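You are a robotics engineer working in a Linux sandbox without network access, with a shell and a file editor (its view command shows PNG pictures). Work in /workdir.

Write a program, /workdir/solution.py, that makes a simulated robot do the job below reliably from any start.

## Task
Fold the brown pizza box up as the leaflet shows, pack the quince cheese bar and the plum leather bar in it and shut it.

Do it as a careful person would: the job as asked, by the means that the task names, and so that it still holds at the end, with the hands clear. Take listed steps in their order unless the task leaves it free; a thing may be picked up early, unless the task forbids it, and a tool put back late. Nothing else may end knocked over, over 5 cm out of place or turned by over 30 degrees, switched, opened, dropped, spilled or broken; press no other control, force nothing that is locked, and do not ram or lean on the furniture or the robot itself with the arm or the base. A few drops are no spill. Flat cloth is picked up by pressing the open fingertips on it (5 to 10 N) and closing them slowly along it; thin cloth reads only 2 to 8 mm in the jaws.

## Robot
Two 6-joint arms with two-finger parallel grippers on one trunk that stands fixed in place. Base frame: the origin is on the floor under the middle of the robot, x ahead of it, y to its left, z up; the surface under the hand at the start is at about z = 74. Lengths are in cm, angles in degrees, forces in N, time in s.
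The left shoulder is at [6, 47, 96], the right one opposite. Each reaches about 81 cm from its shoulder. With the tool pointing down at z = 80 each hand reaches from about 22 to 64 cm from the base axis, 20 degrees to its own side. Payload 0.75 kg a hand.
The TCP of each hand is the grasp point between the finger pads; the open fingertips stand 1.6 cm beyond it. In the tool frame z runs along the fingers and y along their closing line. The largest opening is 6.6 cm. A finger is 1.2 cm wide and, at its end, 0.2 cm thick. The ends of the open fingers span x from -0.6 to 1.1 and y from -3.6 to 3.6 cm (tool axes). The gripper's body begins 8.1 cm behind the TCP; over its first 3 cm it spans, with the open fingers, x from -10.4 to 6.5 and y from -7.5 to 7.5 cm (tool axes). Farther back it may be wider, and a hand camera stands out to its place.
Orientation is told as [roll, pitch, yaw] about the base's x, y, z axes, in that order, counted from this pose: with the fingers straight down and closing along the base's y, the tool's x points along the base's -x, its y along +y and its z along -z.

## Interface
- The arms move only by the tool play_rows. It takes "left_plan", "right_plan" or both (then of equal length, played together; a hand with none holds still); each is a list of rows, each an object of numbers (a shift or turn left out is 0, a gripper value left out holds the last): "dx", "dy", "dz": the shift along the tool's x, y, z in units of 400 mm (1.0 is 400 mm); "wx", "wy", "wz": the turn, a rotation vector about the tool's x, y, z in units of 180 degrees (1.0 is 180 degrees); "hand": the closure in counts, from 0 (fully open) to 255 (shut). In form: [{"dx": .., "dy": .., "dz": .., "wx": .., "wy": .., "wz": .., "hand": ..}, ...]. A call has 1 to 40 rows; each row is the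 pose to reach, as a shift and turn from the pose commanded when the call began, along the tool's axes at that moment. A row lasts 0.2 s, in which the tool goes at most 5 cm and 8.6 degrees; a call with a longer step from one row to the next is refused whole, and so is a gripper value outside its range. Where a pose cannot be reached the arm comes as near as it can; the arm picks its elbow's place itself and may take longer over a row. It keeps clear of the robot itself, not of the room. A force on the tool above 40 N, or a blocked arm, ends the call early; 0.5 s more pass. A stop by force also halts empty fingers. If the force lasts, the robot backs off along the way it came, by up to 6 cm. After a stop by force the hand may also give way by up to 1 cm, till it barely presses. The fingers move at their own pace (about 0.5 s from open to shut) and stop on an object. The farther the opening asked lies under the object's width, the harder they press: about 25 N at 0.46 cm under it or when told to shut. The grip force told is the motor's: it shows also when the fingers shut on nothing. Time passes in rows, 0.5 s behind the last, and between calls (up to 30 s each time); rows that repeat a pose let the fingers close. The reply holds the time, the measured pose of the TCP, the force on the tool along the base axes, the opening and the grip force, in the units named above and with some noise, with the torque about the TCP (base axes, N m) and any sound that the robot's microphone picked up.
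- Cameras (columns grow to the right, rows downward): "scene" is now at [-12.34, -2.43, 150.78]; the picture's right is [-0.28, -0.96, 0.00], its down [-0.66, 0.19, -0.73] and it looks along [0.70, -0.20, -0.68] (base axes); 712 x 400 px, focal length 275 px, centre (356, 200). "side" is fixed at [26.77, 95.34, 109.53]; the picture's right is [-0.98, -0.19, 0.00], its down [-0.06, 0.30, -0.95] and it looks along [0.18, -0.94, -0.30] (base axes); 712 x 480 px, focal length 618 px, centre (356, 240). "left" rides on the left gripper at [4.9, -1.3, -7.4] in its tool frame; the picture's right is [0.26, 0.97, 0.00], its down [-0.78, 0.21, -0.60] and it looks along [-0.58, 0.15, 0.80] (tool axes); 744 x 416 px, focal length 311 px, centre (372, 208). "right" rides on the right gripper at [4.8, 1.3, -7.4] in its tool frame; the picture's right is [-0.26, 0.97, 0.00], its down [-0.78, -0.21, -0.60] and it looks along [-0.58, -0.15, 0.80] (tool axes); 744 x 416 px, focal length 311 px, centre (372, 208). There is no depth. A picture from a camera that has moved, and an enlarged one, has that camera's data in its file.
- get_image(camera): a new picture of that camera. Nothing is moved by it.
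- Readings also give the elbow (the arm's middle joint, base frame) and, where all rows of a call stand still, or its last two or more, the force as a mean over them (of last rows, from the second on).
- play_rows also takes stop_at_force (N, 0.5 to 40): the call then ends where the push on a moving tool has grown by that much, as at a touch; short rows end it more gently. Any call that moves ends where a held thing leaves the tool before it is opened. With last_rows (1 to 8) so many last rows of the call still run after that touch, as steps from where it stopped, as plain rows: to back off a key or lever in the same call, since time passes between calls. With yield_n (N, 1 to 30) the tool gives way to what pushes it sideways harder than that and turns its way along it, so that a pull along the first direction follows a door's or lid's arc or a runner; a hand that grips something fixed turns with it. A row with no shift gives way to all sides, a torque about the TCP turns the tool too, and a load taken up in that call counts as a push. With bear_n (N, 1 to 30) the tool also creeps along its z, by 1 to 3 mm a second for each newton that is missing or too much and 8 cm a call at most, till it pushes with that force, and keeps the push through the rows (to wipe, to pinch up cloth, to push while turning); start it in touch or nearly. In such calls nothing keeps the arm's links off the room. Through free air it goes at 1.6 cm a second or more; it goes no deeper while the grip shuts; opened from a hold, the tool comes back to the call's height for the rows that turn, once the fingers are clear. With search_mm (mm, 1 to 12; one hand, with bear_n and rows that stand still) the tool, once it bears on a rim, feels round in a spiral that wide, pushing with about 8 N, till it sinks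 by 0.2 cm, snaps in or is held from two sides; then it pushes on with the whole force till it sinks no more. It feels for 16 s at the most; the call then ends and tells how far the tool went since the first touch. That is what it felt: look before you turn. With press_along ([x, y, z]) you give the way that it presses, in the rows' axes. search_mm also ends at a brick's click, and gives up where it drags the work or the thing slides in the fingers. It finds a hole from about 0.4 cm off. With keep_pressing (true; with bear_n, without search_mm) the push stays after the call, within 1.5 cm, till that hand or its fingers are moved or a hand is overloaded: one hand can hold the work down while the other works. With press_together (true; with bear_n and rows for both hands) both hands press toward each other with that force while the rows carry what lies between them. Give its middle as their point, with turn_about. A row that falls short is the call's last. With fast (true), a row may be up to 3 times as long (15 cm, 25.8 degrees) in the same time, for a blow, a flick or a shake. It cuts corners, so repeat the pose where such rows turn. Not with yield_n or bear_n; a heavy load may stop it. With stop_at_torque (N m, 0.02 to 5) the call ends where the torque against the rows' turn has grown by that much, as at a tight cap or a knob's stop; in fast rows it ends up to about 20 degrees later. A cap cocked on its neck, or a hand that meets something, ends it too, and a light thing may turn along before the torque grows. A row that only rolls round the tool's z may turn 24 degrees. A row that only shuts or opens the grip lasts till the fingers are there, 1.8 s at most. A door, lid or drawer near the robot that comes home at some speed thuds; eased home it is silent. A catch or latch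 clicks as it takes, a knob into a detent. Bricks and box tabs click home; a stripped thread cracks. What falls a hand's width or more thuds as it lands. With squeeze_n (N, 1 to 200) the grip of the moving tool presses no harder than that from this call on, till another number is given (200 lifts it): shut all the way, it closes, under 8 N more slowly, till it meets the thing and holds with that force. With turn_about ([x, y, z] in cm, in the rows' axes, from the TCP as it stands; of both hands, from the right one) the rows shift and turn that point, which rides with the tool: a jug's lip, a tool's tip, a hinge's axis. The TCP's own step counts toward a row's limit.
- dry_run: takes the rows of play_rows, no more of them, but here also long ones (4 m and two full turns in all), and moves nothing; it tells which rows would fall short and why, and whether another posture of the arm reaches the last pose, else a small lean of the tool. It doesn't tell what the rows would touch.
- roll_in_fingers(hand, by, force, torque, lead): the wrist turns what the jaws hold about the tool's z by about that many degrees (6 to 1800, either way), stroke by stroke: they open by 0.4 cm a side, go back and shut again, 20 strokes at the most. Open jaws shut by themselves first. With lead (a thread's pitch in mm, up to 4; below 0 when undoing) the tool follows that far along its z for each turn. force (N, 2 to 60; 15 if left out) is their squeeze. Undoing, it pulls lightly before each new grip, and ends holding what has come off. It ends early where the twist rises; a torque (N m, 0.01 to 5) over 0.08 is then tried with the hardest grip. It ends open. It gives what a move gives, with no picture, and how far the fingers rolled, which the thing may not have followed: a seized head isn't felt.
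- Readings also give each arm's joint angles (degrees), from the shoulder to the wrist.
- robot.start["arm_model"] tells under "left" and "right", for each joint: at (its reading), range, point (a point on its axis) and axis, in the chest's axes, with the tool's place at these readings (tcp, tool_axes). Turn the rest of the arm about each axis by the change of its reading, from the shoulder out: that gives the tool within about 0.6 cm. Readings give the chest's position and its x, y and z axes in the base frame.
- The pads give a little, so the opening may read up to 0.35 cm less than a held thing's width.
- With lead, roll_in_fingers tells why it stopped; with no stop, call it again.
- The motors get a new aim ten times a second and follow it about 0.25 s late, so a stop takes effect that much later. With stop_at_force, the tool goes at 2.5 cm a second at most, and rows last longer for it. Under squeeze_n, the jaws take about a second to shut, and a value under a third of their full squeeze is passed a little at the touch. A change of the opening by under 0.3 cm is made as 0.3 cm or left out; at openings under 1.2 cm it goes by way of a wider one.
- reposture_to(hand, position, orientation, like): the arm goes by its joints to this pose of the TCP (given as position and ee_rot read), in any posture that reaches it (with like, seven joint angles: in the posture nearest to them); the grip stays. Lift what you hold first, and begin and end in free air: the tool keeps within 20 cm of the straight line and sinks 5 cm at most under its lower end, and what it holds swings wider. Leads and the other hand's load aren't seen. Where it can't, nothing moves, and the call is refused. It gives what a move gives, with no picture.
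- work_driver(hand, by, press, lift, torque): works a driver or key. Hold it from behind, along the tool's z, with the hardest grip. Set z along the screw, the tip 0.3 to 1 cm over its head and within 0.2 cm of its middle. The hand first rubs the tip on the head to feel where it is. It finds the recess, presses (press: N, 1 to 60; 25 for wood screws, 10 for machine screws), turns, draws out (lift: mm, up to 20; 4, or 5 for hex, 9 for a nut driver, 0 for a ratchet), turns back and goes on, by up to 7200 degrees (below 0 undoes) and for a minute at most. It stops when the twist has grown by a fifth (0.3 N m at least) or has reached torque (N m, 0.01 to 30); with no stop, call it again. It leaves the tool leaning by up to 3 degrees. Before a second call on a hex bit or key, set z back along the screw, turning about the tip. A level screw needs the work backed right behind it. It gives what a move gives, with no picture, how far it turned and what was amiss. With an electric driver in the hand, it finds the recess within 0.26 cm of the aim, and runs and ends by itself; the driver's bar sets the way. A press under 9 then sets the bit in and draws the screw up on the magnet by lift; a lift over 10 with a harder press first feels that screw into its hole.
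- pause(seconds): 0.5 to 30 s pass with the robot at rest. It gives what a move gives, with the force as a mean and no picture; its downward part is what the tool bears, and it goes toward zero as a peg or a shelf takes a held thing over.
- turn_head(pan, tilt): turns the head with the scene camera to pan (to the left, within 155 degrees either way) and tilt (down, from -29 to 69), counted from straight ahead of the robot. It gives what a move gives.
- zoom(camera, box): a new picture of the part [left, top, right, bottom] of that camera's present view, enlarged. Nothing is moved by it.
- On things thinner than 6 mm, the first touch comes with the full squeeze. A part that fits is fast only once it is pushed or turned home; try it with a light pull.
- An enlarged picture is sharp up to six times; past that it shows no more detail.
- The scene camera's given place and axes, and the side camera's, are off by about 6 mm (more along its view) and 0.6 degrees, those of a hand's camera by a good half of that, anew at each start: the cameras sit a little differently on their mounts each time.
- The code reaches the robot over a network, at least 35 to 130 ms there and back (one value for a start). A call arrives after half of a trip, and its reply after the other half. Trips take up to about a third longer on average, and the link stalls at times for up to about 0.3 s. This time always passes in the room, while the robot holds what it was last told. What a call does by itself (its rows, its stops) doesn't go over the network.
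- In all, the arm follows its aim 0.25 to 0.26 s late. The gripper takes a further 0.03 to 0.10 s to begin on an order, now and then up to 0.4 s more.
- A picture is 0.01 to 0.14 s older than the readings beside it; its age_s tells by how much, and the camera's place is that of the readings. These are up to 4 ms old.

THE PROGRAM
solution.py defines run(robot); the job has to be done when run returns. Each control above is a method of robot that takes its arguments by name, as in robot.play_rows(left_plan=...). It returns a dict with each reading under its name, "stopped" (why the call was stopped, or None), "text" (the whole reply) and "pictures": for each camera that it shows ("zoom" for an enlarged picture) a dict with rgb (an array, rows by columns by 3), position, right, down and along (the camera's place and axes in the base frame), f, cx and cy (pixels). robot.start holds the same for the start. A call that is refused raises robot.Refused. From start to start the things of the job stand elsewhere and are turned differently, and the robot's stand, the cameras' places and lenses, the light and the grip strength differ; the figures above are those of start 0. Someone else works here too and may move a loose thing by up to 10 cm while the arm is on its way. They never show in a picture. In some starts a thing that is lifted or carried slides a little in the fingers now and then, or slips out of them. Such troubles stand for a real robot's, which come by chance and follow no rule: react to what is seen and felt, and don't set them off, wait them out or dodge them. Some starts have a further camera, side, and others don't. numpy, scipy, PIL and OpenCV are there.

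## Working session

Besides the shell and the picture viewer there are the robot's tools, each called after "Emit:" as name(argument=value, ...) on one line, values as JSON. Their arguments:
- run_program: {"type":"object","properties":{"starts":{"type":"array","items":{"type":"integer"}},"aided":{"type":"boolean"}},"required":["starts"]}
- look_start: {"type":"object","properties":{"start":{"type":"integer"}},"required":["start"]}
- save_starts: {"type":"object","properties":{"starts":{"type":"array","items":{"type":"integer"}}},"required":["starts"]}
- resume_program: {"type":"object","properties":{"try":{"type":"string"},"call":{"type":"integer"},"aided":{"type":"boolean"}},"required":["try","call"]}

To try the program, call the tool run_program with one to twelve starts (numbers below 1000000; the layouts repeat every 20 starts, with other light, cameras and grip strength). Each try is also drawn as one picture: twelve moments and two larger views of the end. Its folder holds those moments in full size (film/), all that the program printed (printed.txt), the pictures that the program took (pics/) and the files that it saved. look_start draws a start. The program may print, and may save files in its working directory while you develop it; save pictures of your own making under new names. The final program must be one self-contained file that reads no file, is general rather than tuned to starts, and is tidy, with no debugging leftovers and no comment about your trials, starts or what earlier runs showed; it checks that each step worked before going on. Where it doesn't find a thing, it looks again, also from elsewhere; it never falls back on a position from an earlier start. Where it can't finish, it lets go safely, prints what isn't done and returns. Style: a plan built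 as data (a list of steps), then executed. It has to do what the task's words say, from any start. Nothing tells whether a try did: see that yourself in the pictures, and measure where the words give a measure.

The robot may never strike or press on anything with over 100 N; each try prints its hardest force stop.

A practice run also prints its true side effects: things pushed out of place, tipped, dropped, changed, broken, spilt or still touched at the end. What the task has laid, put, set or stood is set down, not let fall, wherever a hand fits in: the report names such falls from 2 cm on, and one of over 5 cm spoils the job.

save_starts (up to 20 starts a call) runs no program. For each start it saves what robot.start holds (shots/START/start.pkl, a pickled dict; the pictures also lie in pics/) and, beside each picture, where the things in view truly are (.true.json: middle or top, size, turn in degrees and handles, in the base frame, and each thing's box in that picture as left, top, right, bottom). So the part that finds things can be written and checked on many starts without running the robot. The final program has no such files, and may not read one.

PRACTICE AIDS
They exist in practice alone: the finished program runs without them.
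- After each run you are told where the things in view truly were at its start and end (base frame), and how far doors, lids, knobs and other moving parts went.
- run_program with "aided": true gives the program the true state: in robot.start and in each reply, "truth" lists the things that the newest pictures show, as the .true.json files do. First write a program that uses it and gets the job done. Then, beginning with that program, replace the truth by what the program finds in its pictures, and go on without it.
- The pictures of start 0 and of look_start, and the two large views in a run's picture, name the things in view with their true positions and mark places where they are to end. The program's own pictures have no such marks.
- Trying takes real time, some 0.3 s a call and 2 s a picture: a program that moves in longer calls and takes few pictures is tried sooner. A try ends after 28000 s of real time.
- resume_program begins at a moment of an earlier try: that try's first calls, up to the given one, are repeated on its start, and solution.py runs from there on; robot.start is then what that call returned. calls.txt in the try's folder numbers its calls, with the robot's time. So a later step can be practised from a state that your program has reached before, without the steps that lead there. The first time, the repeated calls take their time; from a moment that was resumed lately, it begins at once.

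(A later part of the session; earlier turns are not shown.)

```bash
cd /workdir; cat dev/core.py
```

```text
import re

import cv2
import numpy as np
from scipy.optimize import least_squares
from scipy.spatial.transform import Rotation

# ---------------------------------------------------------------- geometry
X, Y, Z = np.eye(3)
TABLE = 74.0
CARD = 0.3
DOWN = np.diag([-1.0, 1.0, -1.0])
TIP = np.array([0.4, 0.0, 1.6])
HALF_OPEN = 3.27


class Failed(Exception):
    """A step that could not be done."""


def vec(*a):
    return np.array(a, float)


def unit(a):
    return a / np.linalg.norm(a)


def turn(rotvec):
    return Rotation.from_rotvec(np.radians(rotvec)).as_matrix()


def rot(axis, degrees):
    return turn(np.asarray(axis, float) * degrees)


def rotvec(matrix):
    return np.degrees(Rotation.from_matrix(matrix).as_rotvec())


def wrap(degrees):
    return (degrees + 180.0) % 360.0 - 180.0


def sind(degrees):
    return np.sin(np.radians(degrees))


def cosd(degrees):
    return np.cos(np.radians(degrees))


def lean(azimuth, tilt, roll=0.0):
    """Tool axes with the fingers tilted toward an azimuth; at roll 0 they close across the tilt."""
    return rot(Z, azimuth) @ rot(Y, -tilt) @ rot(Z, roll) @ DOWN


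# ---------------------------------------------------------------- one arm
UPPER, FORE, HAND = np.hypot(30, 6), 30.0, 20.0
ELBOW_SET = np.degrees(np.arctan2(6, 30))
LOW = vec(-175, -104, 2, -175, -105, -175)
HIGH = vec(175, 70, 178, 175, 126, 175)
FLANGE = np.array([[0, 0, 1.0], [0, 1, 0], [-1, 0, 0]])
DROOP = vec(0, 0.155, 0.10, 0.4, 0.4, 0)
RUB_LOAD = vec(0, 0.095, 0.095, 0, 0, 0)
RUB_IDLE = vec(0.12, 0, 0, 0.15, 0.15, 0.15)
STIFFNESS = vec(0.75, 4.6, 4.0, 0.18, 0.65, 0.18)
FREE = np.zeros(6)


class Arm:
    """Kinematics of one arm, with what was measured of its joint errors and friction."""

    def __init__(self, name):
        self.name = name
        self.side = 1.0 if name == "right" else -1.0
        self.shoulder = vec(6, -47 * self.side, 96)
        self.offset, self.flex = np.zeros(6), np.zeros(6)
        self.way, self.trim = np.zeros(6), np.zeros(6)
        self.aim, self.push, self.drive, self.sent = None, FREE, None, None
        self.camera, self.lost = None, False

    def links(self, q):
        axes = rot(Z, self.side * q[0])
        elbow = self.shoulder + axes @ rot(Y, q[1] + ELBOW_SET) @ Z * UPPER
        axes = axes @ rot(Y, q[1] + q[2] - 90)
        wrist = elbow + axes @ X * FORE
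        axes = axes @ rot(X, self.side * q[3]) @ rot(Y, q[4]) @ rot(X, self.side * q[5])
        return elbow, wrist, wrist + axes @ X * HAND, axes @ FLANGE

    def forward(self, q):
        return self.links(q)[2:]

    def inverse(self, tcp, axes, near=None):
        d = tcp - axes[:, 2] * HAND - self.shoulder
        far = np.linalg.norm(d)
        if far > UPPER + FORE - 0.05:
            return None
        azimuth = np.degrees(np.arctan2(d[1], d[0]))
        rise = np.degrees(np.arcsin(d[2] / far))
        a = np.degrees(np.arccos((UPPER ** 2 + far ** 2 - FORE ** 2) / (2 * UPPER * far)))
        c = np.degrees(np.arccos((FORE ** 2 + far ** 2 - UPPER ** 2) / (2 * FORE * far)))
        lift, pitch = 90 - rise - a - ELBOW_SET, c - rise
        wrist = (rot(Z, azimuth) @ rot(Y, pitch)).T @ axes @ FLANGE.T
        r, b, t = Rotation.from_matrix(wrist).as_euler("XYX", degrees=True)
        s = self.side
        both = [vec(s * azimuth, lift, pitch + 90 - lift, s * r, b, s * t),
                vec(s * azimuth, lift, pitch + 90 - lift, wrap(s * r + 180), -b, wrap(s * t + 180))]
        return both[0] if near is None else min(both, key=lambda q: np.abs(q - near).sum())

    def load(self, q):
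        """Gravity torque on each joint, in N m."""
        elbow, wrist, _, axes = self.links(q)
        out = vec(cosd(self.side * q[0]), sind(self.side * q[0]), 0)
        hand = wrist + axes[:, 2] * 7 - axes[:, 0] * 0.7
        masses = [(self.shoulder * 0.3 + elbow * 0.7, 0.8), ((elbow + wrist) / 2, 0.75), (hand, 0.95)]
        twist = np.cross(hand - wrist, -Z) * 0.95
        along = unit(wrist - elbow)
        return 0.0981 * vec(0, sum(m * (c - self.shoulder) @ out for c, m in masses),
                            sum(m * (c - elbow) @ out for c, m in masses[1:]), self.side * twist @ along,
                            twist @ rot(along, self.side * q[3]) @ np.cross(Z, out), 0)

    def true_joints(self, motors):
        return motors + self.offset + self.flex * self.load(motors)

    def motors_for(self, joints):
        return joints - self.offset - self.flex * self.load(joints - self.offset)

    def tip_of(self, motors):
        tcp, axes = self.forward(self.true_joints(motors))
        return tcp + axes @ TIP, axes

    def motors_at(self, tip, axes, near=None):
        q = self.inverse(tip - axes @ TIP, axes, near)
        if q is None or margin(self.motors_for(q)) < 1:
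            raise Failed(f"the {self.name} hand does not reach {np.round(tip, 1)}")
        return self.motors_for(q)

    def give(self, q, push):
        """How far the soft joints must be sent beyond their place for the tip to bear a force and a torque."""
        if not push.any():
            return FREE
        tip, axes = self.tip_of(q)
        moved = [self.tip_of(q + e) for e in np.eye(6) * 0.1]
        work = [push[:3] @ (t - tip) / 100 + push[3:] @ np.radians(rotvec(a @ axes.T)) for t, a in moved]
        return np.array(work) / np.radians(0.1) / STIFFNESS

    def order(self, motors, push):
        """The pose to command so that the motors, against weight and friction, come to these angles."""
        drive = motors + self.give(motors, push)
        self.way = np.where(np.abs(drive - self.drive) > 0.02, np.sign(drive - self.drive), self.way)
        self.aim, self.push, self.drive = motors, push, drive
        load = self.load(motors)
        return self.forward(drive + self.trim - DROOP * load + self.way * (RUB_LOAD * np.abs(load) + RUB_IDLE))

    def restart(self, sent, motors):
        self.sent, self.aim, self.drive, self.push, self.trim = sent, motors, motors, FREE, np.zeros(6)


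def margin(q):
    return -99.0 if q is None else min((q - LOW).min(), (HIGH - q).min())


# ---------------------------------------------------------------- both arms
def plan_rows(start, poses):
    """Poses (tcp, axes, closure) as the rows that the robot takes."""
    tcp0, axes0 = start
    rows = []
    for tcp, axes, closure in poses:
        row = dict(zip(("dx", "dy", "dz", "wx", "wy", "wz"), np.r_[axes0.T @ (tcp - tcp0) / 40, rotvec(axes0.T @ axes) / 180].tolist()))
        rows.append(row if closure is None else dict(row, hand=float(closure)))
    return rows


def in_steps(starts, orders):
    """The same poses for each hand, with more between them wherever a step is too long for a row."""
    out, last = {name: [] for name in orders}, dict(starts)
    for poses in zip(*orders.values()):
        steps = {name: (tcp - last[name][0], rotvec(last[name][1].T @ axes), grip) for name, (tcp, axes, grip) in zip(orders, poses)}
        n = int(max(max(np.linalg.norm(shift) / 4.8, np.linalg.norm(swing) / 8.3) for shift, swing, _ in steps.values())) + 1
        for name, (shift, swing, grip) in steps.items():
            out[name] += [(last[name][0] + shift * t, last[name][1] @ turn(swing * t), grip) for t in np.arange(1, n + 1) / n]
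            last[name] = out[name][-1]
    return out


class Hands:
    """Moves the fingertips through true poses: a way is a list of (tip, axes, closure), with a push if they bear on something."""

    def __init__(self, robot):
        self.robot, self.reply = robot, robot.start
        self.arms = {name: Arm(name) for name in ("left", "right")}
        for name in self.arms:
            self.resume(name)

    def call(self, control, **arguments):
        reply = getattr(self.robot, control)(**arguments)
        if "left_position" in reply:
            self.reply = reply
        return reply

    def read(self, name):
        axes = Rotation.from_euler("xyz", self.reply[name + "_ee_rot"], degrees=True).as_matrix() @ DOWN
        return vec(*self.reply[name + "_position"]), axes

    def motors(self, name):
        told = np.delete(self.reply[name + "_joint angles"], 2)
        q = self.arms[name].inverse(*self.read(name), told)
        return told if q is None or np.abs(q - told).max() > 3 else q

    def tip(self, name):
        return self.arms[name].tip_of(self.motors(name))

    def goal(self, name):
        return self.arms[name].tip_of(self.arms[name].aim)

    def resume(self, name):
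        self.arms[name].restart(self.read(name), self.motors(name))
        self.arms[name].lost = True

    def command(self, name, tcp, axes, like):
        """Commands a pose outright, whatever a stop has made of the last command."""
        angles = Rotation.from_matrix(axes @ DOWN.T).as_euler("xyz", degrees=True)
        self.call("reposture_to", hand=name, position=tcp.tolist(), orientation=angles.tolist(),
                  like=np.insert(like, 2, 0).tolist())
        self.arms[name].sent, self.arms[name].lost = (tcp, axes), False

    def reposture(self, name, tip, axes):
        arm = self.arms[name]
        q = arm.motors_at(tip, axes)
        self.command(name, *arm.forward(q), q)
        arm.restart(arm.sent, self.motors(name))

    def straight(self, name, way, pace=3.5, spin=6.0):
        """Motor angles, row by row, for straight moves of the tip."""
        arm, (tip0, axes0), rows = self.arms[name], self.goal(name), []
        q, push0 = arm.aim, arm.push
        for tip, axes, closure, *push in way:
            axes, push = axes0 if axes is None else axes, push[0] if push else FREE
            swing = rotvec(axes0.T @ axes)
            n = int(np.ceil(max(1, np.linalg.norm(tip - tip0) / pace, np.linalg.norm(swing) / spin,
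                                np.linalg.norm((push - push0)[:3]) / 4) - 1e-6))
            for t in np.arange(1, n + 1) / n:
                q = arm.motors_at(tip0 + (tip - tip0) * t, axes0 @ turn(swing * t), q)
                rows.append((q, closure, push0 + (push - push0) * t))
            tip0, axes0, push0 = tip, axes, push
        return rows

    def curved(self, name, way):
        """Motor angles, row by row, for moves by the joints through free air."""
        arm, rows = self.arms[name], []
        q0 = arm.aim
        arm.trim = np.zeros(6)
        for tip, axes, closure in way:
            q1 = arm.motors_at(tip, axes)
            poses = [arm.forward(q0 + (q1 - q0) * t) for t in np.linspace(0, 1, 9)]
            n = int(np.ceil(8 * max(max(np.linalg.norm(b[0] - a[0]) / 3.4, np.linalg.norm(rotvec(a[1].T @ b[1])) / 6.5)
                                    for a, b in zip(poses, poses[1:])) + 1e-6))
            rows += [(q0 + (q1 - q0) * t, closure, FREE) for t in np.arange(1, n + 1) / n]
            q0 = q1
        return rows

    def play(self, rows, **options):
        """Plays rows of motor angles for one hand or both; tells whether they all ran."""
        n = max(len(r) for r in rows.values())
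        orders = {name: [self.arms[name].order(q, push) + (closure,) for q, closure, push in r + r[-1:] * (n - len(r))]
                  for name, r in rows.items()}
        while orders[next(iter(rows))]:
            orders = in_steps({name: self.arms[name].sent for name in rows}, orders)
            reply = self.call("play_rows", **{name + "_plan": plan_rows(self.arms[name].sent, orders[name][:40]) for name in rows}, **options)
            slipped = re.search(r"row (\d+).*left the tool", reply["stopped"] or "")
            if not slipped and (reply["stopped"] or "short by" in reply["text"]):
                for name in rows:
                    self.resume(name)
                return False
            for name in rows:
                done = int(slipped[1]) if slipped else 40
                self.arms[name].sent = orders[name][:done][-1][:2]
                if slipped:
                    self.command(name, *self.arms[name].sent, self.motors(name))
                orders[name] = orders[name][done:]
        return True

    def move(self, name, *way, pace=3.5, spin=6.0, **options):
        return self.play({name: self.straight(name, way, pace, spin)}, **options)

    def swing(self, **ways):
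        return self.play({name: self.curved(name, way) for name, way in ways.items()})

    def settle(self, *names, within=0.08, rounds=4):
        """Nudges the joints of free hands till the readings agree with the aim."""
        for _ in range(rounds):
            rows = {}
            for name in names:
                arm = self.arms[name]
                if np.linalg.norm(self.tip(name)[0] - self.goal(name)[0]) > within:
                    miss = arm.aim - self.motors(name)
                    large = np.abs(miss) > vec(0.04, 0.04, 0.05, 0.15, 0.1, 0.4)
                    arm.trim = arm.trim + np.clip(miss, -1.5, 1.5) * large
                    arm.way = np.where(large, np.sign(miss), arm.way)
                    rows[name] = [(arm.aim, None, arm.push)]
            if not rows:
                return
            self.play(rows)

    def picture(self, camera):
        view = self.call("get_image", camera=camera)["pictures"][camera]
        arm = self.arms.get(camera)
        return placed(view, *camera_pose(arm, self.motors(camera), arm.camera)) if arm and arm.camera else view


# ---------------------------------------------------------------- cameras
def project(view, points):
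    d = np.asarray(points, float) - view["position"]
    depth = np.maximum(d @ view["along"], 1e-3)
    return np.stack([view["cx"] + view["f"] * (d @ view["right"]) / depth,
                     view["cy"] + view["f"] * (d @ view["down"]) / depth], -1)


def axes_of(view):
    return np.stack([view["right"], view["down"], view["along"]], 1)


def placed(view, position, axes):
    return dict(view, position=position, right=axes[:, 0], down=axes[:, 1], along=axes[:, 2])


def shifted(view, x):
    return placed(view, view["position"] + x[:3], turn(x[3:6]) @ axes_of(view))


def sample(image, pixels):
    pixels = np.clip(pixels - 0.5, -1e4, 1e4).astype(np.float32)
    return cv2.remap(image, pixels[..., 0], pixels[..., 1], cv2.INTER_LINEAR)


def in_view(view, points, border=4):
    q = project(view, points)
    high, wide = view["rgb"].shape[:2]
    return ((points - view["position"]) @ view["along"] > 2) & (q > border).all(-1) & (q < (wide - border, high - border)).all(-1)


def across(view, points, tangents, outward):
    """Where edge points show in a picture, and the outward normals of the edges there."""
    q = project(view, points)
    t = project(view, points + 0.05 * tangents) - q
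    n = np.stack([t[:, 1], -t[:, 0]], 1) / (np.linalg.norm(t, axis=1)[:, None] + 1e-9)
    return q, n * np.sign(((project(view, points + 0.05 * outward) - q) * n).sum(1))[:, None]


def warmth(rgb):
    """Red less blue: positive on the card, negative on the table."""
    soft = cv2.GaussianBlur(rgb.astype(np.float32), (0, 0), 0.7)
    return soft[..., 0] - soft[..., 2]


def brightness(rgb):
    return cv2.GaussianBlur(rgb.astype(np.float32).mean(2), (0, 0), 0.7)


def robust_step(residual, x, prior, scale):
    """A few Gauss-Newton steps with outliers weighted down; gives the solution and its information."""
    for _ in range(3):
        r = residual(x)
        jac = np.stack([(residual(x + e * 1e-3) - r) / 1e-3 for e in np.eye(len(x))], 1)
        w = 0.25 / (scale ** 2 + r ** 2)
        info = jac.T @ (jac * w[:, None]) + np.diag(prior ** -2.0)
        x = x - np.linalg.solve(info, jac.T @ (w * r) + x / prior ** 2)
    return x, info


# ---------------------------------------------------------------- the box
def mirrored(half):
    return half + [(-u, v) for u, v in half[::-1]]


def panels():
    """Each panel's parent, a point and the direction of its crease, and its outline when it lies flat."""
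    table = {"base": (None, (0, 0), X, mirrored([(8.15, -8.65), (8.15, 8.65)])),
             "front wall": ("base", (0, -8.65), -X, mirrored([(8.15, -14.47), (8.15, -8.65)])),
             "wall top": ("front wall", (0, -14.47), -X, mirrored([(7.85, -15.14), (7.85, -14.47)])),
             "inner wall": ("wall top", (0, -15.14), -X, mirrored([(7.55, -20.7), (7.85, -15.14)])),
             "back wall": ("base", (0, 8.65), X, mirrored([(8.15, 8.65), (8.15, 14.48)])),
             "lid": ("back wall", (0, 14.48), X, mirrored([(7.7, 14.48), (7.7, 30.65)])),
             "lid flap": ("lid", (0, 30.65), X, mirrored([(7.2, 30.65), (6.0, 35.65)]))}
    for s, side in ((1, "right "), (-1, "left ")):
        def flipped(corners, end=1):
            return [(s * u, end * v) for u, v in corners[::s * end]]

        table[side + "side"] = ("base", (s * 8.15, 0), -s * Y, flipped([(8.15, -8.32), (13.95, -8.32), (13.95, 8.32), (8.15, 8.32)]))
        for end, ear in ((-1, "front ear"), (1, "back ear")):
            table[side + ear] = (side + "side", (0, end * 8.32), end * X,
                                 flipped([(8.45, 8.32), (13.75, 8.32), (13.75, 12.2), (12.75, 14.2), (8.45, 14.2)], end))
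        table[side + "lid wing"] = ("lid", (s * 7.7, 0), -s * Y, flipped(
            [(7.7, 15.1), (8.6, 15.3), (9.7, 15.95), (10.6, 16.95), (11.45, 18.2), (12.6, 20.4), (12.6, 28.1), (7.7, 29.9)]))
        table[side + "tab"] = ("inner wall", (0, 0), X, flipped([(2.9, -21.02), (6.0, -21.02), (6.15, -20.7), (2.75, -20.7)]))
    return {name: (parent, vec(*at, CARD / 2), axis, np.array(corners, float)) for name, (parent, at, axis, corners) in table.items()}


PANELS = panels()


def rims():
    """Points along every panel's edges, on both faces: panel, place, direction and outward normal."""
    rows = []
    for k, (_, _, _, corners) in enumerate(PANELS.values()):
        for a, b in zip(corners, np.roll(corners, -1, 0)):
            length = np.linalg.norm(b - a)
            t = (b - a) / length
            for s in np.linspace(0.3, length - 0.3, int(length * 2)) if length > 1 else ():
                rows += [(k, *(a + t * s), z, *t, 0, t[1], -t[0], 0) for z in (0.02, CARD - 0.02)]
    rows = np.array(rows)
    return rows[:, 0].astype(int), rows[:, 1:4], rows[:, 4:7], rows[:, 7:]


RIM_PANEL, RIM_POINT, RIM_ALONG, RIM_OUT = rims()


def frame(pose):
    """Origin and axes of the box for a pose (x, y, yaw)."""
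    return vec(pose[0], pose[1], TABLE), rot(Z, pose[2])


def placements(pose, angles):
    """For each panel, the shift and turn that take it from the flat blank to where it is."""
    out = {None: frame(pose)}
    for name, (parent, at, axis, _) in PANELS.items():
        origin, axes = out[parent]
        turned = axes @ rot(axis, angles[name]) if angles.get(name) else axes
        out[name] = origin + (axes - turned) @ at, turned
    return np.array([out[name][0] for name in PANELS]), np.array([out[name][1] for name in PANELS])


def rim_points(placement, chosen):
    origins, axes = (part[RIM_PANEL[chosen]] for part in placement)
    return origins + np.einsum("nij,nj->ni", axes, RIM_POINT[chosen])


def depth_of_card(view, placement, pixels):
    """How far along its view the camera meets the box at these pixels; infinite where it doesn't."""
    rays = np.c_[(pixels - (view["cx"], view["cy"])) / view["f"], np.ones(len(pixels))] @ axes_of(view).T
    depth = np.full(len(pixels), np.inf)
    for origin, axes, (_, _, _, corners) in zip(*placement, PANELS.values()):
        edges = np.roll(corners, -1, 0) - corners
        normals = np.r_[np.c_[edges[:, 1], -edges[:, 0], 0 * edges[:, 0]], [Z, -Z]]
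        room = np.r_[(normals[:-2, :2] * corners).sum(1), CARD, 0] - normals @ axes.T @ (view["position"] - origin)
        rate = rays @ axes @ normals.T + 1e-12
        enter, leave = np.where(rate < 0, room / rate, 0).max(1), np.where(rate > 0, room / rate, np.inf).min(1)
        depth = np.where(enter < leave, np.minimum(depth, enter), depth)
    return depth


def silhouette(view, placement):
    """The rim points that border on what lies behind the box, with their pixels and outward normals."""
    points = rim_points(placement, slice(None))
    chosen = np.flatnonzero(in_view(view, points))
    points = points[chosen]
    q = project(view, points)
    t = project(view, points + 0.05 * np.einsum("nij,nj->ni", placement[1][RIM_PANEL[chosen]], RIM_ALONG[chosen])) - q
    n = np.c_[t[:, 1], -t[:, 0]] / (np.linalg.norm(t, axis=1)[:, None] + 1e-9)
    step = n * (view["f"] / ((points - view["position"]) @ view["along"]))[:, None]
    bare = [np.isinf(depth_of_card(view, placement, q + step * far)) for far in (0.05, 0.5, -0.05, -0.5)]
    sign = (bare[0] & bare[1]) * 1.0 - (bare[2] & bare[3])
    return chosen[sign != 0], q[sign != 0], (n * sign[:, None])[sign != 0]


def fit_outline(view, pose, angles, camera_prior, pose_prior, reaches, loose=()):
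    """Fits the camera's error, the box's pose and the angles of loose panels to the card's outline in a picture."""
    warm, x = warmth(view["rgb"]), np.zeros(9 + len(loose))
    prior = np.r_[camera_prior, pose_prior, [8.0] * len(loose)]

    def box(y):
        return placements(pose + y[6:9], dict(angles, **{name: angles.get(name, 0) + a for name, a in zip(loose, y[9:])}))

    for reach in reaches:
        chosen, q, n = silhouette(shifted(view, x), box(x))
        if len(chosen) < 10:
            return x, np.diag(prior ** -2.0), 0
        s = np.arange(-reach - 5, reach + 6)
        line = sample(warm, q[:, None] + n[:, None] * s[None, :, None])
        k = np.arange(5, len(s) - 6)
        edge = (line[:, k] > 0) & (line[:, k + 1] <= 0) & (line[:, k - 5] > 12) & (line[:, k + 5] < -10)
        d = np.where(edge, s[k] + line[:, k] / np.maximum(line[:, k] - line[:, k + 1], 1e-3), 1e3)
        d = d[np.arange(len(d)), np.abs(d).argmin(1)]
        found = d < 900
        chosen, n, target = chosen[found], n[found], (q + n * d[:, None])[found]

        def residual(y):
            return ((project(shifted(view, y), rim_points(box(y), chosen)) - target) * n).sum(1)

        x, info = robust_step(residual, x, prior, max(reach / 5, 0.6))
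    return x, info, int((np.abs(residual(x)) < 1.5).sum())


def search_blank(view):
    """The pose at which the blank's shape best covers what is card-coloured on the table."""
    xs, ys = np.arange(-15.0, 100.0, 0.5), np.arange(-60.0, 85.0, 0.5)
    grid = np.stack(np.meshgrid(xs, ys, [TABLE], indexing="ij"), -1)[:, :, 0]
    card = np.clip(sample(warmth(view["rgb"]), project(view, grid)) / 25, -1, 1)
    best = (-1.0, None)
    for yaw in range(-180, 180, 3):
        inside = np.zeros((161, 161), np.uint8)
        for *_, corners in PANELS.values():
            cv2.fillPoly(inside, [np.round((corners @ rot(Z, yaw)[:2, :2].T)[:, ::-1] * 2 + 80).astype(np.int32)], 1)
        rim = cv2.dilate(inside, np.ones((9, 9), np.uint8)) - inside
        score = cv2.matchTemplate(card, (inside / inside.sum() - rim / rim.sum()).astype(np.float32), cv2.TM_CCORR) / 2
        i, j = np.unravel_index(score.argmax(), score.shape)
        if score[i, j] > best[0]:
            best = score[i, j], vec(xs[i + 80], ys[j + 80], yaw)
    return best[1], best[0]


# ---------------------------------------------------------------- calibration
def finger_edges():
    """Points on the outline of the open fingers as their own camera sees it, in the tool frame."""
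    points, tangents, outward = [], [], []
    for s in (1, -1):
        for d in np.linspace(0.3, 2.7, 12):
            points += [(0.892 + 0.207 * d, s * (HALF_OPEN + 0.17 + 0.418 * d), 1.6 - d),
                       (-0.095 - 0.338 * d, s * (HALF_OPEN + 0.088 * d), 1.6 - d)]
            tangents += [(0.207, s * 0.418, -1), (-0.338, s * 0.088, -1)]
            outward += [(1, 0, 0), (0, -s, 0)]
        for x in np.linspace(0.1, 0.7, 8):
            points.append((x, s * HALF_OPEN, 1.6))
            tangents.append((1, 0, 0))
            outward.append((0, -s, 0))
    return np.array(points), np.array(tangents, float), np.array(outward, float)


def fit_mount(mount, pictures):
    """Fits how a hand's camera sits on its mount to the dark outline of the fingers."""
    light = np.percentile([brightness(p["rgb"]) for p in pictures], 70, axis=0).astype(np.float32)
    logs, (points, tangents, outward), tries = np.log(light + 15), finger_edges(), []
    q0, n0 = across(mount, points, tangents, outward)
    steps = np.arange(-1.3, 1.31, 0.1)
    shifts = np.stack(np.meshgrid(steps, steps, steps[::3]), -1).reshape(-1, 3) @ axes_of(mount).T
    q = project(mount, points[None] - shifts[:, None])
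    contrast = np.clip(sample(logs, q + 3 * n0) - sample(logs, q - 3 * n0), -0.5, 0.5).mean(1)
    x = np.r_[shifts[contrast.argmax()], 0, 0, 0]
    for reach in (7, 5, 3, 3):
        q, n = across(shifted(mount, x), points, tangents, outward)
        s = np.arange(-reach, reach + 0.1, 0.25)[None, :, None]
        rise = sample(light, q[:, None] + n[:, None] * (s + 0.75)) - sample(light, q[:, None] + n[:, None] * (s - 0.75))
        target, clear = q + n * s[0, rise.argmax(1)], rise.max(1) > 8
        x, info = robust_step(lambda y: ((project(shifted(mount, y), points) - target) * n).sum(1) * clear,
                              x, vec(0.4, 0.4, 0.4, 0.35, 0.35, 0.35), 0.5)
    return x, info


def camera_pose(arm, motors, mount):
    tcp, axes = arm.forward(arm.true_joints(motors))
    return tcp + axes @ mount["position"], axes @ axes_of(mount)


def fit_arms(arms, sights, mounts, pose):
    """Fits joint errors, camera mounts and the blank's pose to where the hands' cameras saw themselves."""
    spread = np.r_[[1.5, 1.5, 1.5, 3, 3, 3], [1e-3, 0.3, 0.3, 1, 1, 1e-3], [0.4] * 6]
    origin0, axes0 = frame(pose)

    def unpack(y):
        for i, arm in enumerate(arms.values()):
            x = y[18 * i:18 * i + 18] * spread
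            given, error, _ = mounts[arm.name]
            arm.offset, arm.flex, arm.camera = x[:6], x[6:12], shifted(given, error + x[12:])
        return pose + y[36:] * vec(1.2, 1.2, 0.8)

    def misses(y):
        origin, axes = frame(unpack(y))
        out = []
        for name, motors, seen, _ in sights:
            position, camera = camera_pose(arms[name], motors, arms[name].camera)
            back = axes0 @ axes.T
            out.append(np.r_[origin0 + back @ (position - origin) - seen["position"], rotvec(back @ camera @ axes_of(seen).T)])
        return out

    def residual(y):
        terms = [s[3] @ m for s, m in zip(sights, misses(y))]
        for i, name in enumerate(arms):
            terms += [y[18 * i:18 * i + 12], np.linalg.cholesky(mounts[name][2]).T @ (y[18 * i + 12:18 * i + 18] * 0.4)]
        return np.concatenate(terms + [y[36:]])

    y = least_squares(residual, np.zeros(39), loss="soft_l1", max_nfev=15).x
    return unpack(y), np.array(misses(y))
```

```bash
cd /workdir; cat dev/job.py
```

```text
# ---------------------------------------------------------------- moves on the card
WALL, TOP, INNER, EAR_WIDE = 5.82, 0.67, 5.56, 5.3
SIDE_AT, END_AT, EAR_AT = 8.15, 8.65, 8.32
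JAWS = 2 * HALF_OPEN
TAPER, BACK = 0.088, 0.418
GUARD = 18.7
BODY = np.array([(-10.8, 0, -12.6), (6.1, 0, -9.6), (1.1, 7.5, -9.7), (1.1, -7.5, -9.7), (-3.4, 7.5, -12.6), (-3.4, -7.5, -12.6)])
OPEN, SHUT = 0.0, 255.0
# front wall, wall top, inner wall, fingertip's place on the inner wall, tilt, other fingertip's gap, push forward and down
ROLL = np.array([(0, 0, 14, 4.3, 48, 9, 0, 0), (20, 8, 27, 4.0, 48, 9, 0, 0), (50, 9, 26, 3.2, 48, 4, 0, 0), (75, 8, 22, 2.2, 44, 3, 0, 0),
                 (90, 10, 22, 1.6, 38, 2, 0, 0), (91, 35, 24, 1.3, 34, 1.5, 1, 1), (91, 62, 24, 1.0, 30, 1.2, 1, 2), (90, 84, 22, 0.8, 26, 1, 0, 4),
                 (90, 90, 22, 0.8, 22, 0.6, 0, 5), (90, 88, 35, 1.9, 18, 0.2, 0, 2), (90, 88, 48, 3.2, 12, 0, 0, 2), (90, 88, 60, 4.4, 6, 0, 0, 2)])
PARK = {"left": (vec(30, 38, 96), lean(-20, 0)), "right": (vec(30, -38, 96), lean(20, 0))}


def closure(width):
    return float(np.clip(255 * (1 - width / JAWS), 0, 255))


def tool(along, closing):
    """Tool axes from the way the fingers point and the line on which they close."""
    z = unit(along)
    y = unit(closing - z * (closing @ z))
    return np.stack([np.cross(y, z), y, z], 1)


def stroke_shape(length, start, goal, anchor, steepest):
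    """Rows of (tilt, width, angle) for jaws that fold a flap while one fingertip stays inside its crease."""
    def corner(angle):
        return vec(-length * cosd(angle) - 0.15 * sind(angle) - anchor, length * sind(angle) - 0.15 * cosd(angle) - 0.15)

    height, tilt, rows = max(corner(start)[1], 0.0), 0.0, []
    for angle in np.arange(start, goal + 1.9, 2.0):
        edge = corner(angle)
        if angle - tilt < 45:
            tilt = max(0.0, np.degrees(np.arctan2(edge[1], -edge[0]) - np.arcsin(height / np.linalg.norm(edge))))
            if tilt > steepest:
                break
        else:
            tilt = min(tilt + 1.2, steepest - 10) if tilt < steepest - 10 else tilt
        out, up = vec(-cosd(tilt), sind(tilt)), vec(sind(tilt), cosd(tilt))
        normal = vec(-sind(angle), -cosd(angle))
        by_edge = edge @ out - TAPER * (edge @ up)
        by_tip = (0.15 - vec(anchor, 0.15) @ normal) / max(out @ normal, 1e-3)
        rows.append((tilt, by_edge if angle - tilt < 85 else by_tip, angle))
    return np.array(rows)


def bearing(force, lever=np.zeros(3)):
    """The push of a fingertip that bears down, at a lever from the middle of the jaws."""
    return np.r_[-Z * force, np.cross(lever, -Z * force) / 100]


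def stroke_stages(crease, inward, slant, length, start, goal, anchor, steepest=52, force=8.0, first=-2.3):
    axis, upright = np.cross(Z, inward), tool(rot(inward, slant) @ -Z, inward)
    pin = crease + inward * anchor + Z * (CARD + 0.5 * abs(sind(slant)))
    shape = stroke_shape(length, start, goal, anchor, steepest)

    def pose(tilt, width, grip, up=0.0):
        lever = rot(axis, tilt) @ inward * width / 2
        return pin - lever + Z * up, rot(axis, tilt) @ upright, grip, bearing(0 if up else force, lever)

    first, bite = first if start < 5 else 0.0, closure(shape[0, 1] - 0.6)
    fold = [pose(t, shape[0, 1], bite) for t in np.arange(first, 0, 0.5)]
    fold += [pose(t, w, closure(w - 0.6 * min(1, (goal - a) / 30))) for t, w, a in shape]
    leave = [pose(shape[-1, 0], w, closure(w)) for w in np.linspace(shape[-1, 1], JAWS, 6)[1:]]
    leave += [pose(shape[-1, 0], JAWS, OPEN, 0.6), pose(shape[-1, 0] - 10, JAWS, OPEN, 7.0)]
    return ([pose(first, JAWS, OPEN, 0.7)], [pose(first, JAWS, OPEN, 0.3), pose(first, JAWS, OPEN, 0.05), pose(first, JAWS, OPEN)],
            [pose(first, shape[0, 1], bite)] * 4, fold + fold[-1:] * 2, leave)


def prise_stages(crease, inward, slant, tilt, goal=58):
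    """Jaws take an ear by its edges, the inner fingertip in the slit beside it, and turn it up with its side."""
    axis, upright, low = np.cross(Z, inward), tool(rot(inward, slant) @ -Z, inward), Z * 0.5 * abs(sind(slant))
    bite = closure(EAR_WIDE - 0.7)

    def landing(high, grip, force=0.0):
        return crease - inward * 2.85 + low + Z * high, rot(axis, tilt) @ upright, grip, bearing(force)

    def turned(angle, grip, force, up=0.0):
        swing = rot(axis, angle)
        middle = crease + Z * CARD / 2 + swing @ (low - inward * (3.5 if grip == OPEN else 2.95) + Z * (up - CARD / 2))
        return middle, swing @ upright, grip, bearing(force, swing @ inward * min(2.6, angle / 4))

    return ([landing(1.0, OPEN)], [landing(0.4, OPEN), landing(0.15, OPEN), landing(0.15, OPEN, 7)], [landing(0.15, bite, 7)] * 6,
            [turned(a, bite, 8) for a in np.r_[0, 1, 2:goal + 1:2.0, goal]],
            [turned(a, bite, 4) for a in np.arange(goal, 23, -4.0)] + [turned(24, OPEN, 0)] * 3
            + [turned(24, OPEN, 0, up) for up in (0.3, 0.6, 1.0, 2.0, 4.0)])


def edge_of(inward, angle):
    """Where the outer corner of a wall's top edge is, seen from the table under its crease."""
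    return Z * CARD / 2 + (WALL * sind(angle) - CARD / 2 * cosd(angle)) * Z - (WALL * cosd(angle) + CARD / 2 * sind(angle)) * inward


def cam_pose(crease, inward, slant, angle, force=0.0, up=0.0):
    """Shut fingers, tilting inward, whose back bears on the top edge of a wall."""
    swing, deep = rot(np.cross(Z, inward), np.interp(angle, (58, 130), (0, 40))), np.interp(angle, (60, 115), (3.0, 2.0))
    axes = swing @ tool(rot(inward, slant) @ -Z, inward)
    lever = swing @ inward * (0.17 + BACK * deep) - axes[:, 2] * deep
    push = force * rot(np.cross(Z, inward), np.interp(angle, (95, 140), (0, 75))) @ inward
    return crease + edge_of(inward, angle) - lever + Z * up, axes, SHUT, np.r_[push, np.cross(lever, push) / 100]


def clamp_stages(corner, along, inward):
    """Jaws lay a folded ear flat against its side: one fingertip pushes it round, the other backs the side from outside."""
    axes = tool(along * 0.4 - Z, inward)

    def pose(far, inner, outer, up=0.0):
        return corner + along * far + inward * (inner - outer) / 2 + Z * up, axes, closure(inner + outer)

    shut = [pose(2.9, 3.0, 0.6), pose(3.0, 2.4, 0.4), pose(3.1, 1.6, 0.3), pose(3.2, 0.9, 0.2), pose(3.2, 0.45, 0.15)]
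    return ([pose(-3.0, 3.2, 1.2, 3.0)], [pose(-3.0, 3.2, 1.2), pose(2.7, 3.2, 1.2), pose(2.7, 3.2, 1.2)],
            shut + [shut[-1][:2] + (SHUT,)] * 4, [pose(3.0, inner, 0.2) for inner in (0.9, 1.6, 2.4, 3.2, 3.2)] + [pose(0.0, 3.2, 0.2), pose(-1.5, 3.2, 0.2), pose(-1.5, 3.2, 0.2, 3.0)])


def twist_stages(crease, axis, flat, grip_at, start, goal, back):
    down = -axis * np.sign(axis[2])

    def pose(angle, grip, up=0.0):
        out = rot(axis, angle) @ flat
        return crease + out * grip_at - down * up, tool(down, np.cross(axis, out)), grip

    ajar = closure(2.5)
    return ([pose(start, OPEN, 3)], [pose(start, OPEN)] + [pose(start, SHUT)] * 4,
            [pose(a, SHUT) for a in np.arange(start, goal + 1, 5)] + [pose(goal, SHUT)],
            [pose(a, SHUT) for a in np.arange(goal, back - 1, -7)] + [pose(back, ajar)] * 3 + [pose(back, ajar, 3.5)])


class Job:
    def __init__(self, robot):
        self.hands = Hands(robot)
        self.pose, self.angles, self.bars = None, {}, {}

    def at(self, u, v, z=0.0):
        origin, axes = frame(self.pose)
        return origin + axes @ vec(u, v, z)

    def way(self, u, v, z=0.0):
        return rot(Z, self.pose[2]) @ vec(u, v, z)

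    def ease(self, name, stages):
        """How far the arm stays from its joints' limits and from a straight wrist."""
        way = [pose for stage in stages for pose in stage]
        joints = [self.hands.arms[name].inverse(tip - axes @ TIP, axes) for tip, axes, *_ in way[::3] + way[-1:]]
        if any(q is None for q in joints) or np.abs(np.diff(joints, axis=0)).max(initial=0) > 120:
            return -99
        near = min((tip + BODY @ axes.T)[:, 0].min() for tip, axes, *_ in way)
        return min(10 * (near - GUARD), *(min(margin(q), q[4] + 0.01 * (180 - abs(q[5]))) for q in joints))

    def either(self, name, stages):
        """The stages with the hand one way round or the other, whichever is easier."""
        turned = [[(tip, axes @ rot(Z, 180), *rest) for tip, axes, *rest in stage] for stage in stages]
        return max(stages, turned, key=lambda s: self.ease(name, s))

    def travel(self, clear=9.0, **goals):
        """Takes hands up, across and down to poses (tip, axes, closure)."""
        h, top = self.hands, TABLE + clear
        low = {name: h.straight(name, [(h.goal(name)[0] * (1, 1, 0) + Z * top, None, None)])
               for name in goals if h.goal(name)[0][2] < top - 0.5}
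        if low:
            h.play(low)
        for name in goals:
            if h.arms[name].lost:
                h.reposture(name, *h.goal(name))
        if not h.swing(**{name: [(tip + Z * max(0, top - tip[2]), axes, grip)] for name, (tip, axes, grip, *_) in goals.items()}):
            raise Failed("a hand was held up on its way")
        h.play({name: h.straight(name, [goal], pace=2.5) for name, goal in goals.items()})

    def sight(self, name):
        """Finds the box anew in a hand's picture, as that hand has it."""
        view = self.hands.picture(name)
        x, _, count = fit_outline(view, self.pose, self.angles, [0.02, 0.02, 0.1, 0.15, 0.15, 0.05], (0.6, 0.6, 1.0), (25, 12, 6, 4))
        self.pose = self.pose + x[6:9]
        return x, count

    def park(self, *names):
        self.travel(**{name: PARK[name] + (OPEN,) for name in names})

    # ------------------------------------------------------------ holding and shifting the blank
    def pad(self, name, u, v, tilt=30):
        """The pose of open fingers that rest on the flat card."""
        side = self.hands.arms[name].side
        return self.at(u, v, CARD + 0.5 * sind(tilt)), lean(self.pose[2] + 90 * side, tilt)

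    def hold(self, force=8.0, **pads):
        h = self.hands
        self.travel(**{name: (tip + Z * 1.2, axes, OPEN) for name, (tip, axes) in pads.items()})
        h.settle(*pads, within=0.15, rounds=2)
        h.play({name: h.straight(name, [(tip, axes, OPEN), (tip, axes, OPEN, bearing(force))], pace=0.5) for name, (tip, axes) in pads.items()})

    def lift(self, *names, by=3.0):
        h = self.hands
        h.play({name: h.straight(name, [(h.tip(name)[0] + Z * up, None, None) for up in (0.3, by)]) for name in names})

    def drag(self, target):
        h, force = self.hands, 6.0
        spots = {"left": (0, 18), "right": (0, -12)}
        pads = {name: self.pad(name, *spot) for name, spot in spots.items()}
        self.hold(force, **pads)
        start = self.pose
        n = int(max(np.linalg.norm((target - start)[:2]), abs(target[2] - start[2]) / 3) / 0.7) + 1
        ways = {name: [] for name in spots}
        for t in np.arange(1, n + 1) / n:
            self.pose = start + (target - start) * t
            for name, spot in spots.items():
                tip, axes = self.pad(name, *spot)
                slide = unit(tip - (ways[name][-1] if ways[name] else pads[name])[0])
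                ways[name].append((tip, axes, OPEN, bearing(force) + np.r_[slide * force * 0.5, 0, 0, 0]))
        h.play({name: h.straight(name, way + way[-1:]) for name, way in ways.items()})
        show(h, "dragged", "left", "right")
        self.lift(*spots)

    # ------------------------------------------------------------ folding
    def stroke(self, name, stages, squeeze):
        """Folds a flap with one hand: one fingertip pins the card inside the crease, the other works on the flap."""
        h = self.hands
        above, press, bite, fold, leave = self.either(name, stages)
        self.travel(**{name: above[0]})
        h.settle(name)
        h.move(name, *press, pace=0.3)
        h.move(name, *bite, squeeze_n=squeeze)
        show(h, "bite", name)
        h.move(name, *fold, spin=3)
        show(h, "fold", name)
        self.peek()
        h.move(name, *leave)
        show(h, "off")

    def prise(self, name, sign, v, slant):
        h = self.hands
        for tilt in (-2.5, -3.5, -1.5):
            above, press, bite, fold, leave = self.either(name, prise_stages(self.at(sign * SIDE_AT, v), self.way(-sign, 0), slant, tilt))
            self.travel(**{name: above[0]})
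            h.settle(name)
            h.move(name, *press, pace=0.3)
            h.move(name, *bite, squeeze_n=20)
            show(h, "bite", name)
            if abs(h.reply[name + "_opening"] - EAR_WIDE + 0.13) < 0.2 or MOCK:
                h.move(name, *fold, spin=3)
                show(h, "fold", name)
                h.move(name, *leave)
                show(h, "off")
                return
            h.move(name, press[1], press[1], above[0])

    def crush(self, name, sign, v, slant, start, goal):
        """Takes a side so far over that it springs back to upright."""
        h, crease, inward = self.hands, self.at(sign * SIDE_AT, v), self.way(-sign, 0)

        def pose(angle, force=0.0, up=0.0):
            tip, axes, *rest = cam_pose(crease, inward, slant, angle, force, up)
            return tip, axes @ flip, *rest

        def reached():
            tip, axes = h.tip(name)
            normal = unit(axes[:, 1] * np.sign(axes[:, 1] @ inward) + BACK * axes[:, 2])
            angles = np.arange(100, 175.0)
            return angles[np.argmin([abs((crease + edge_of(inward, a) - tip) @ normal - 0.16) for a in angles])]

        flip = np.eye(3)
        fold = [pose(start - 11, 0, 4), pose(start - 11)] + [pose(a, (a - start) / 12) for a in np.arange(start, 138, 4.0)]
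        flip = fold[0][1].T @ self.either(name, [fold])[0][0][1]
        fold = [(tip, axes @ flip, *rest) for tip, axes, *rest in fold]
        self.travel(**{name: fold[0]})
        h.move(name, *fold[:9], pace=1.0)
        show(h, f"begun", name)
        h.move(name, *fold[9:], pace=1.0)
        show(h, f"toppled {reached()}", name)
        for force in np.arange(9, 34, 3.0):
            angle = reached()
            if angle >= goal or np.linalg.norm(h.reply[name + "_ft_force"]) > 32:
                break
            h.move(name, *[pose(min(goal + 1, angle + 4), force)] * 2)
            show(h, f"{force} a{reached()}", name)
        self.peek()
        h.move(name, *[pose(a, (a - 85) / 20) for a in np.arange(reached(), 84, -6.0)], pose(80), pose(80, 0, 4))
        show(h, "off")

    def clamp(self, name, sign, end):
        h = self.hands
        above, push, shut, leave = self.either(name, clamp_stages(self.at(sign * SIDE_AT, end * EAR_AT, 3.8), self.way(0, -end), self.way(-sign, 0)))
        self.travel(**{name: above[0]})
        h.settle(name, within=0.15, rounds=2)
        h.move(name, *push, pace=1.0, squeeze_n=15)
        show(h, "half", name)
        h.move(name, *shut)
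        h.move(name, *leave[:5], pace=1.2)
        show(h, "ajar", name)
        h.move(name, *leave[5:], pace=1.2)
        show(h, "off")

    def fold_side(self, name, sign, v, slant):
        part = "right side" if sign > 0 else "left side"
        for k in range(3):
            self.look()
            start = self.angles[part]
            if start > 76 or start < 5:
                return
            reach = WALL * cosd(start) + 0.15 * sind(start) - TAPER * WALL * sind(start)
            anchor = min(JAWS - reach - (0.42 if start < 5 else 0.65), 5.2)
            self.stroke(name, stroke_stages(self.at(sign * SIDE_AT, v), self.way(-sign, 0), slant, WALL, start,
                                            152 if anchor > 3 else 140, anchor, 43 if anchor > 3 else 52), 12 if start < 45 else 25)

    def twist(self, name, stages):
        """Pinches a standing flap from above and turns it about its crease."""
        h = self.hands
        above, pinch, fold, leave = self.either(name, stages)
        self.travel(**{name: above[0]})
        h.settle(name, within=0.2, rounds=2)
        h.move(name, *pinch, pace=2, squeeze_n=25)
        show(h, "pinch", name)
        h.move(name, *fold)
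        show(h, "top", "left", "right")
        h.move(name, *leave, spin=7.5)
        show(h, "off")

    def ear_stages(self, sign, end, start):
        crease = self.at(sign * SIDE_AT, end * EAR_AT, 4.3)
        return twist_stages(crease, Z * sign * end, self.way(0, end), 3.7, start, 150, 90)

    def roll_way(self, start):
        """Jaws that roll the front wall over: one fingertip pushes the inner wall round, the other backs the front wall."""
        upright = tool(-Z, self.way(0, 1))

        def pose(tip, tilt, width, push=(0, 0)):
            axes = rot(self.way(1, 0), tilt) @ upright
            lever, force = axes[:, 1] * width / 2, self.way(0, *push)
            return self.at(0, tip[0] - END_AT, tip[1] + CARD / 2) - lever, axes, closure(width), np.r_[force, np.cross(lever, force) / 100]

        def heading(angle):
            return vec(-cosd(angle), sind(angle))

        way = [pose(vec(-13.5, 0.3), 48, 0), pose(vec(-11.2, 0.4), 48, 0)]
        for t in np.arange(0.2, len(ROLL) - 0.99, 0.2):
            wall, top, inner, along, tilt, gap, forward, down = (np.interp(t, np.arange(len(ROLL)), column) for column in ROLL.T)
            slope = wall + top + inner
            tip = WALL * heading(wall) + TOP * heading(wall + top) + along * heading(slope) + CARD / 2 * heading(slope - 90)
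            span = (tip[0] + CARD / 2 + gap) / cosd(tilt)
            way.append(pose(tip, tilt, np.clip(span, 0, JAWS * np.clip(t - 2, 0, 1)), (forward, -down)))
        return way

    def roll_front(self):
        h, name = self.hands, "right"
        way, = self.either(name, [self.roll_way(self.angles["inner wall"])])
        self.travel(**{name: way[0]})
        h.settle(name, within=0.15)
        h.move(name, way[1], squeeze_n=200)
        for k in range(1, len(ROLL)):
            h.move(name, *way[5 * k - 3:5 * k + 2], pace=1.2, spin=3)
            if k > 7: show(h, f"roll {k}", "right")
            if k == 8:
                self.lift("left")
                self.park("left")

    def on_front(self, width=0.0, lean_out=0.0, force=0.0, pose=None, pitch=0.0, up=0.0):
        """The right hand's pose astride the rolled front wall, for a pose of the box and a pitch about its front edge."""
        origin, axes = frame(self.pose if pose is None else pose)
        swing, flip = rot(axes[:, 0], pitch), np.sign(self.hands.goal("right")[1][:, 1] @ axes[:, 1])
        tip = origin - axes[:, 1] * END_AT + swing @ axes @ vec(0, 0.33, 2.2) + Z * up
        return tip, swing @ rot(axes[:, 0], lean_out) @ tool(-Z, axes[:, 1] * flip), closure(width), bearing(force)

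    def seat_tabs(self):
        """Pinches the rolled wall flat and rocks the jaws, so that the inner finger drags the tabs down into their slots."""
        h, name = self.hands, "right"
        for force in (8, 14, 20):
            h.move(name, *[self.on_front(width, 6) for width in (2.4, 1.8, 1.2, 0, 0, 0)], pace=0.5)
            show(h, "pinched", name)
            for lean_out in (0, -5, -10):
                h.move(name, *[self.on_front(0, lean_out, force)] * 2, spin=2)
                show(h, f"rock {lean_out}", name)
                if "click" in h.reply["text"]:
                    h.move(name, self.on_front(0, 0, 4), spin=2)
                    return
            h.move(name, self.on_front(0, 0), spin=3)

    def take_front(self):
        h, name = self.hands, "right"
        tip, axes, *_ = self.on_front(3.5)
        way, = self.either(name, [[(tip + Z * up, axes, closure(3.5)) for up in (6, 0)]])
        self.travel(clear=10, **{name: way[0]})
        h.settle(name, within=0.15, rounds=2)
        h.move(name, way[1], *[self.on_front()] * 4, pace=2, squeeze_n=200)
        show(h, "taken", name)

    def leave_front(self):
        h, name = self.hands, "right"
        h.move(name, *[self.on_front(3.0)] * 3, self.on_front(3.0, up=7))

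    def shift_box(self, target):
        start = self.pose
        n = int(max(np.linalg.norm((target - start)[:2]), abs(target[2] - start[2]) / 2.5) / 1.2) + 2
        way = [self.on_front(pose=start + (target - start) * t, pitch=3, up=0.5) for t in np.arange(n + 1) / n]
        self.hands.move("right", *way, *[self.on_front(pose=target, force=3)] * 2, spin=2.5)
        self.pose = target
        show(self.hands, "shifted", "right")

    def sweep(self, sign, goal):
        """Folds a wing (sign 1 or -1) or the flap (0): a finger goes under it, the other hand presses the lid down, the finger goes round."""
        h = self.hands
        crease, out = (self.at(7.7 * sign, 26.4, CARD / 2), self.way(sign, 0)) if sign else (self.at(0, 30.65, CARD / 2), self.way(0, 1))
        axes = lean(self.pose[2] - 90, 45, -90 * sign if sign else 180)

        def pose(angle, force=0.0, back=0.0, up=0.0, width=0.0):
            lever, radius = self.way(0, 1, -1) * width * 0.354, np.interp(angle, (10, 60), (4.3 if sign else 3.4, 3.6))
            push = force * (Z * cosd(angle + 9) - out * sind(angle + 9))
            tip = crease + radius * (out * cosd(angle) + Z * sind(angle)) + self.way(0, back, up)
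            return tip - lever, axes, closure(width), np.r_[push, np.cross(lever, push) / 100]

        wide, pitch = JAWS * abs(sign), max(0.0, (14 - self.angles["back wall"]) * 0.55)
        h.move("right", self.on_front(pitch=pitch), spin=2)
        self.travel(clear=12, left=pose(7, back=6, up=0.3, width=wide))
        h.settle("left", within=0.15, rounds=2)
        h.move("left", pose(7, width=wide), pace=1.5)
        show(h, "under", "left")
        h.move("right", self.on_front(), spin=2)
        self.leave_front()
        pin = [(self.at(-1.3 * sign, END_AT + 13 * cosd(slope), 0.5 + 13 * sind(slope)), lean(self.pose[2] + 90, 28), closure(5))
               for slope in (25, 12, 0)]
        self.travel(clear=12, right=pin[0])
        h.move("right", *pin[1:], pin[2] + (bearing(18),), pace=0.8)
        show(h, "pinned", "left", "right")
        h.move("left", *[pose(a, 2.5, width=wide) for a in range(10, 81, 7)])
        show(h, "at 80", "left")
        h.move("left", *[pose(a, 3.0, width=wide * max(0, (104 - a) / 24)) for a in range(80, 129, 6)])
        show(h, "at 128", "left")
        h.settle("left", within=0.4, rounds=2)
        h.move("left", *[pose(a, 3.0 + max(0, a - 150) / 6) for a in np.r_[128:goal:6, goal, goal]])
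        h.settle("left", within=0.5, rounds=2)
        show(h, "over", "left")
        h.arms["left"].trim = np.zeros(6)
        h.move("left", *[pose(a, (a - 60) / 30) for a in np.r_[goal:59:-12]], pose(60, 0, 5, 2), pose(60, 0, 7, 8))
        h.move("right", *pin[::-1], pace=1.5)
        show(h, "off")

    # ------------------------------------------------------------ the bars
    def carry(self, source, target, floor, clear):
        """Takes a bar by its long sides from one place (x, y, yaw) and sets it down at another."""
        h, name = self.hands, "right"

        def stages(tilt, turned):
            def pose(place, high, grip):
                return vec(place[0], place[1], TABLE + high), lean(place[2], tilt), grip

            a = source + (0, 0, 180 * (abs(wrap(source[2] - 30)) > 90))
            b = target + (0, 0, 180 * turned)
            low = 0.35 + 0.5 * sind(tilt)
            return ([pose(a, 3.5, OPEN)], [pose(a, low, OPEN)] + [pose(a, low, SHUT)] * 6, [pose(a, clear, SHUT)],
                    [pose(b, clear, SHUT)], [pose(b, floor + low - 0.15, SHUT)] + [pose(b, floor + low - 0.15, closure(6.0))] * 3,
                    [pose(b, clear + 2, closure(6.0))])

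        choices = [self.either(name, stages(tilt, turned)) for tilt in (0, 12, 24, 36) for turned in (0, 1)]
        above, take, up, over, put, leave = max(choices, key=lambda s: min(self.ease(name, s), 15))
        self.travel(**{name: above[0]})
        h.settle(name, within=0.15)
        h.move(name, *take, pace=1.2, squeeze_n=6)
        show(h, "take", name)
        h.move(name, *up, pace=1.5)
        h.move(name, *over, pace=2.5)
        h.move(name, *put, pace=1.0)
        show(h, "put", name)
        h.move(name, *leave, pace=2)

    # ------------------------------------------------------------ the lid
    def on_lid(self, wall, lid, far):
        """The left fingertips' pose against the lid's outer face, far from its crease."""
        def heading(angle):
            return self.way(0, cosd(angle), sind(angle))

        tip = self.at(0, END_AT, CARD / 2) + WALL * heading(wall) + far * heading(wall + lid) + 0.5 * heading(wall + lid - 90)
        return tip, lean(self.pose[2] - 90, 45, 180), SHUT

    def on_flap(self, lid, flap, back=0.0):
        """The right fingertips' pose against the flap's outer face."""
        def heading(angle):
            return self.way(0, cosd(angle), sind(angle))

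        tip = self.at(0, END_AT, CARD / 2 + WALL) + 16.17 * heading(90 + lid) + 2.8 * heading(90 + lid + flap) + 0.3 * heading(lid + flap)
        return tip + self.way(0, -back, back / 3), lean(self.pose[2] + 90, 50), SHUT

    def shut_lid(self):
        h = self.hands
        self.take_front()
        h.move("right", self.on_front(force=6))
        tip, axes, _ = self.on_lid(3, 0, 14)
        self.travel(clear=13, left=(tip + self.way(0, 6), axes, SHUT))
        h.move("left", *[self.on_lid(wall, 0, 14) for wall in range(3, 90, 4)], *[self.on_lid(90, lid, 14) for lid in range(0, 13, 4)], pace=1.5)
        show(h, "up", "left")
        self.peek()
        h.move("right", *[self.on_front(3.0)] * 3, self.on_front(3.0, up=4.6))
        h.move("right", (self.at(0, -16, 9), lean(self.pose[2] + 90, 30), SHUT))
        self.travel(right=self.on_flap(64, 70, 3))
        h.move("left", *[self.on_lid(90, lid, 14 - lid / 30) for lid in range(16, 65, 4)], pace=1.5)
        h.settle("left", "right", within=0.15, rounds=2)
        show(h, "low", "left", "right")
        self.peek()
        h.move("right", *[self.on_flap(64, flap) for flap in range(70, 111, 8)], pace=1.0)
        show(h, "pushed", "left", "right")
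        self.peek()
        lids = range(66, 79, 2)
        h.play({"left": h.straight("left", [self.on_lid(90, lid, 11.9) for lid in lids]), "right": h.straight("right", [self.on_flap(lid, 110) for lid in lids])})
        show(h, "in", "left", "right")
        self.peek()
        h.move("right", self.on_flap(78, 110, 6), pace=1.0)
        h.move("left", *[self.on_lid(90, lid, 11.9) for lid in np.r_[80:93:2, 92, 92]])
        show(h, "shut", "left")
        self.peek()
        h.move("left", *[self.on_lid(90, lid, 11.9) for lid in (89, 86, 80, 60)], pace=1.0)
        show(h, "off", "left")
```

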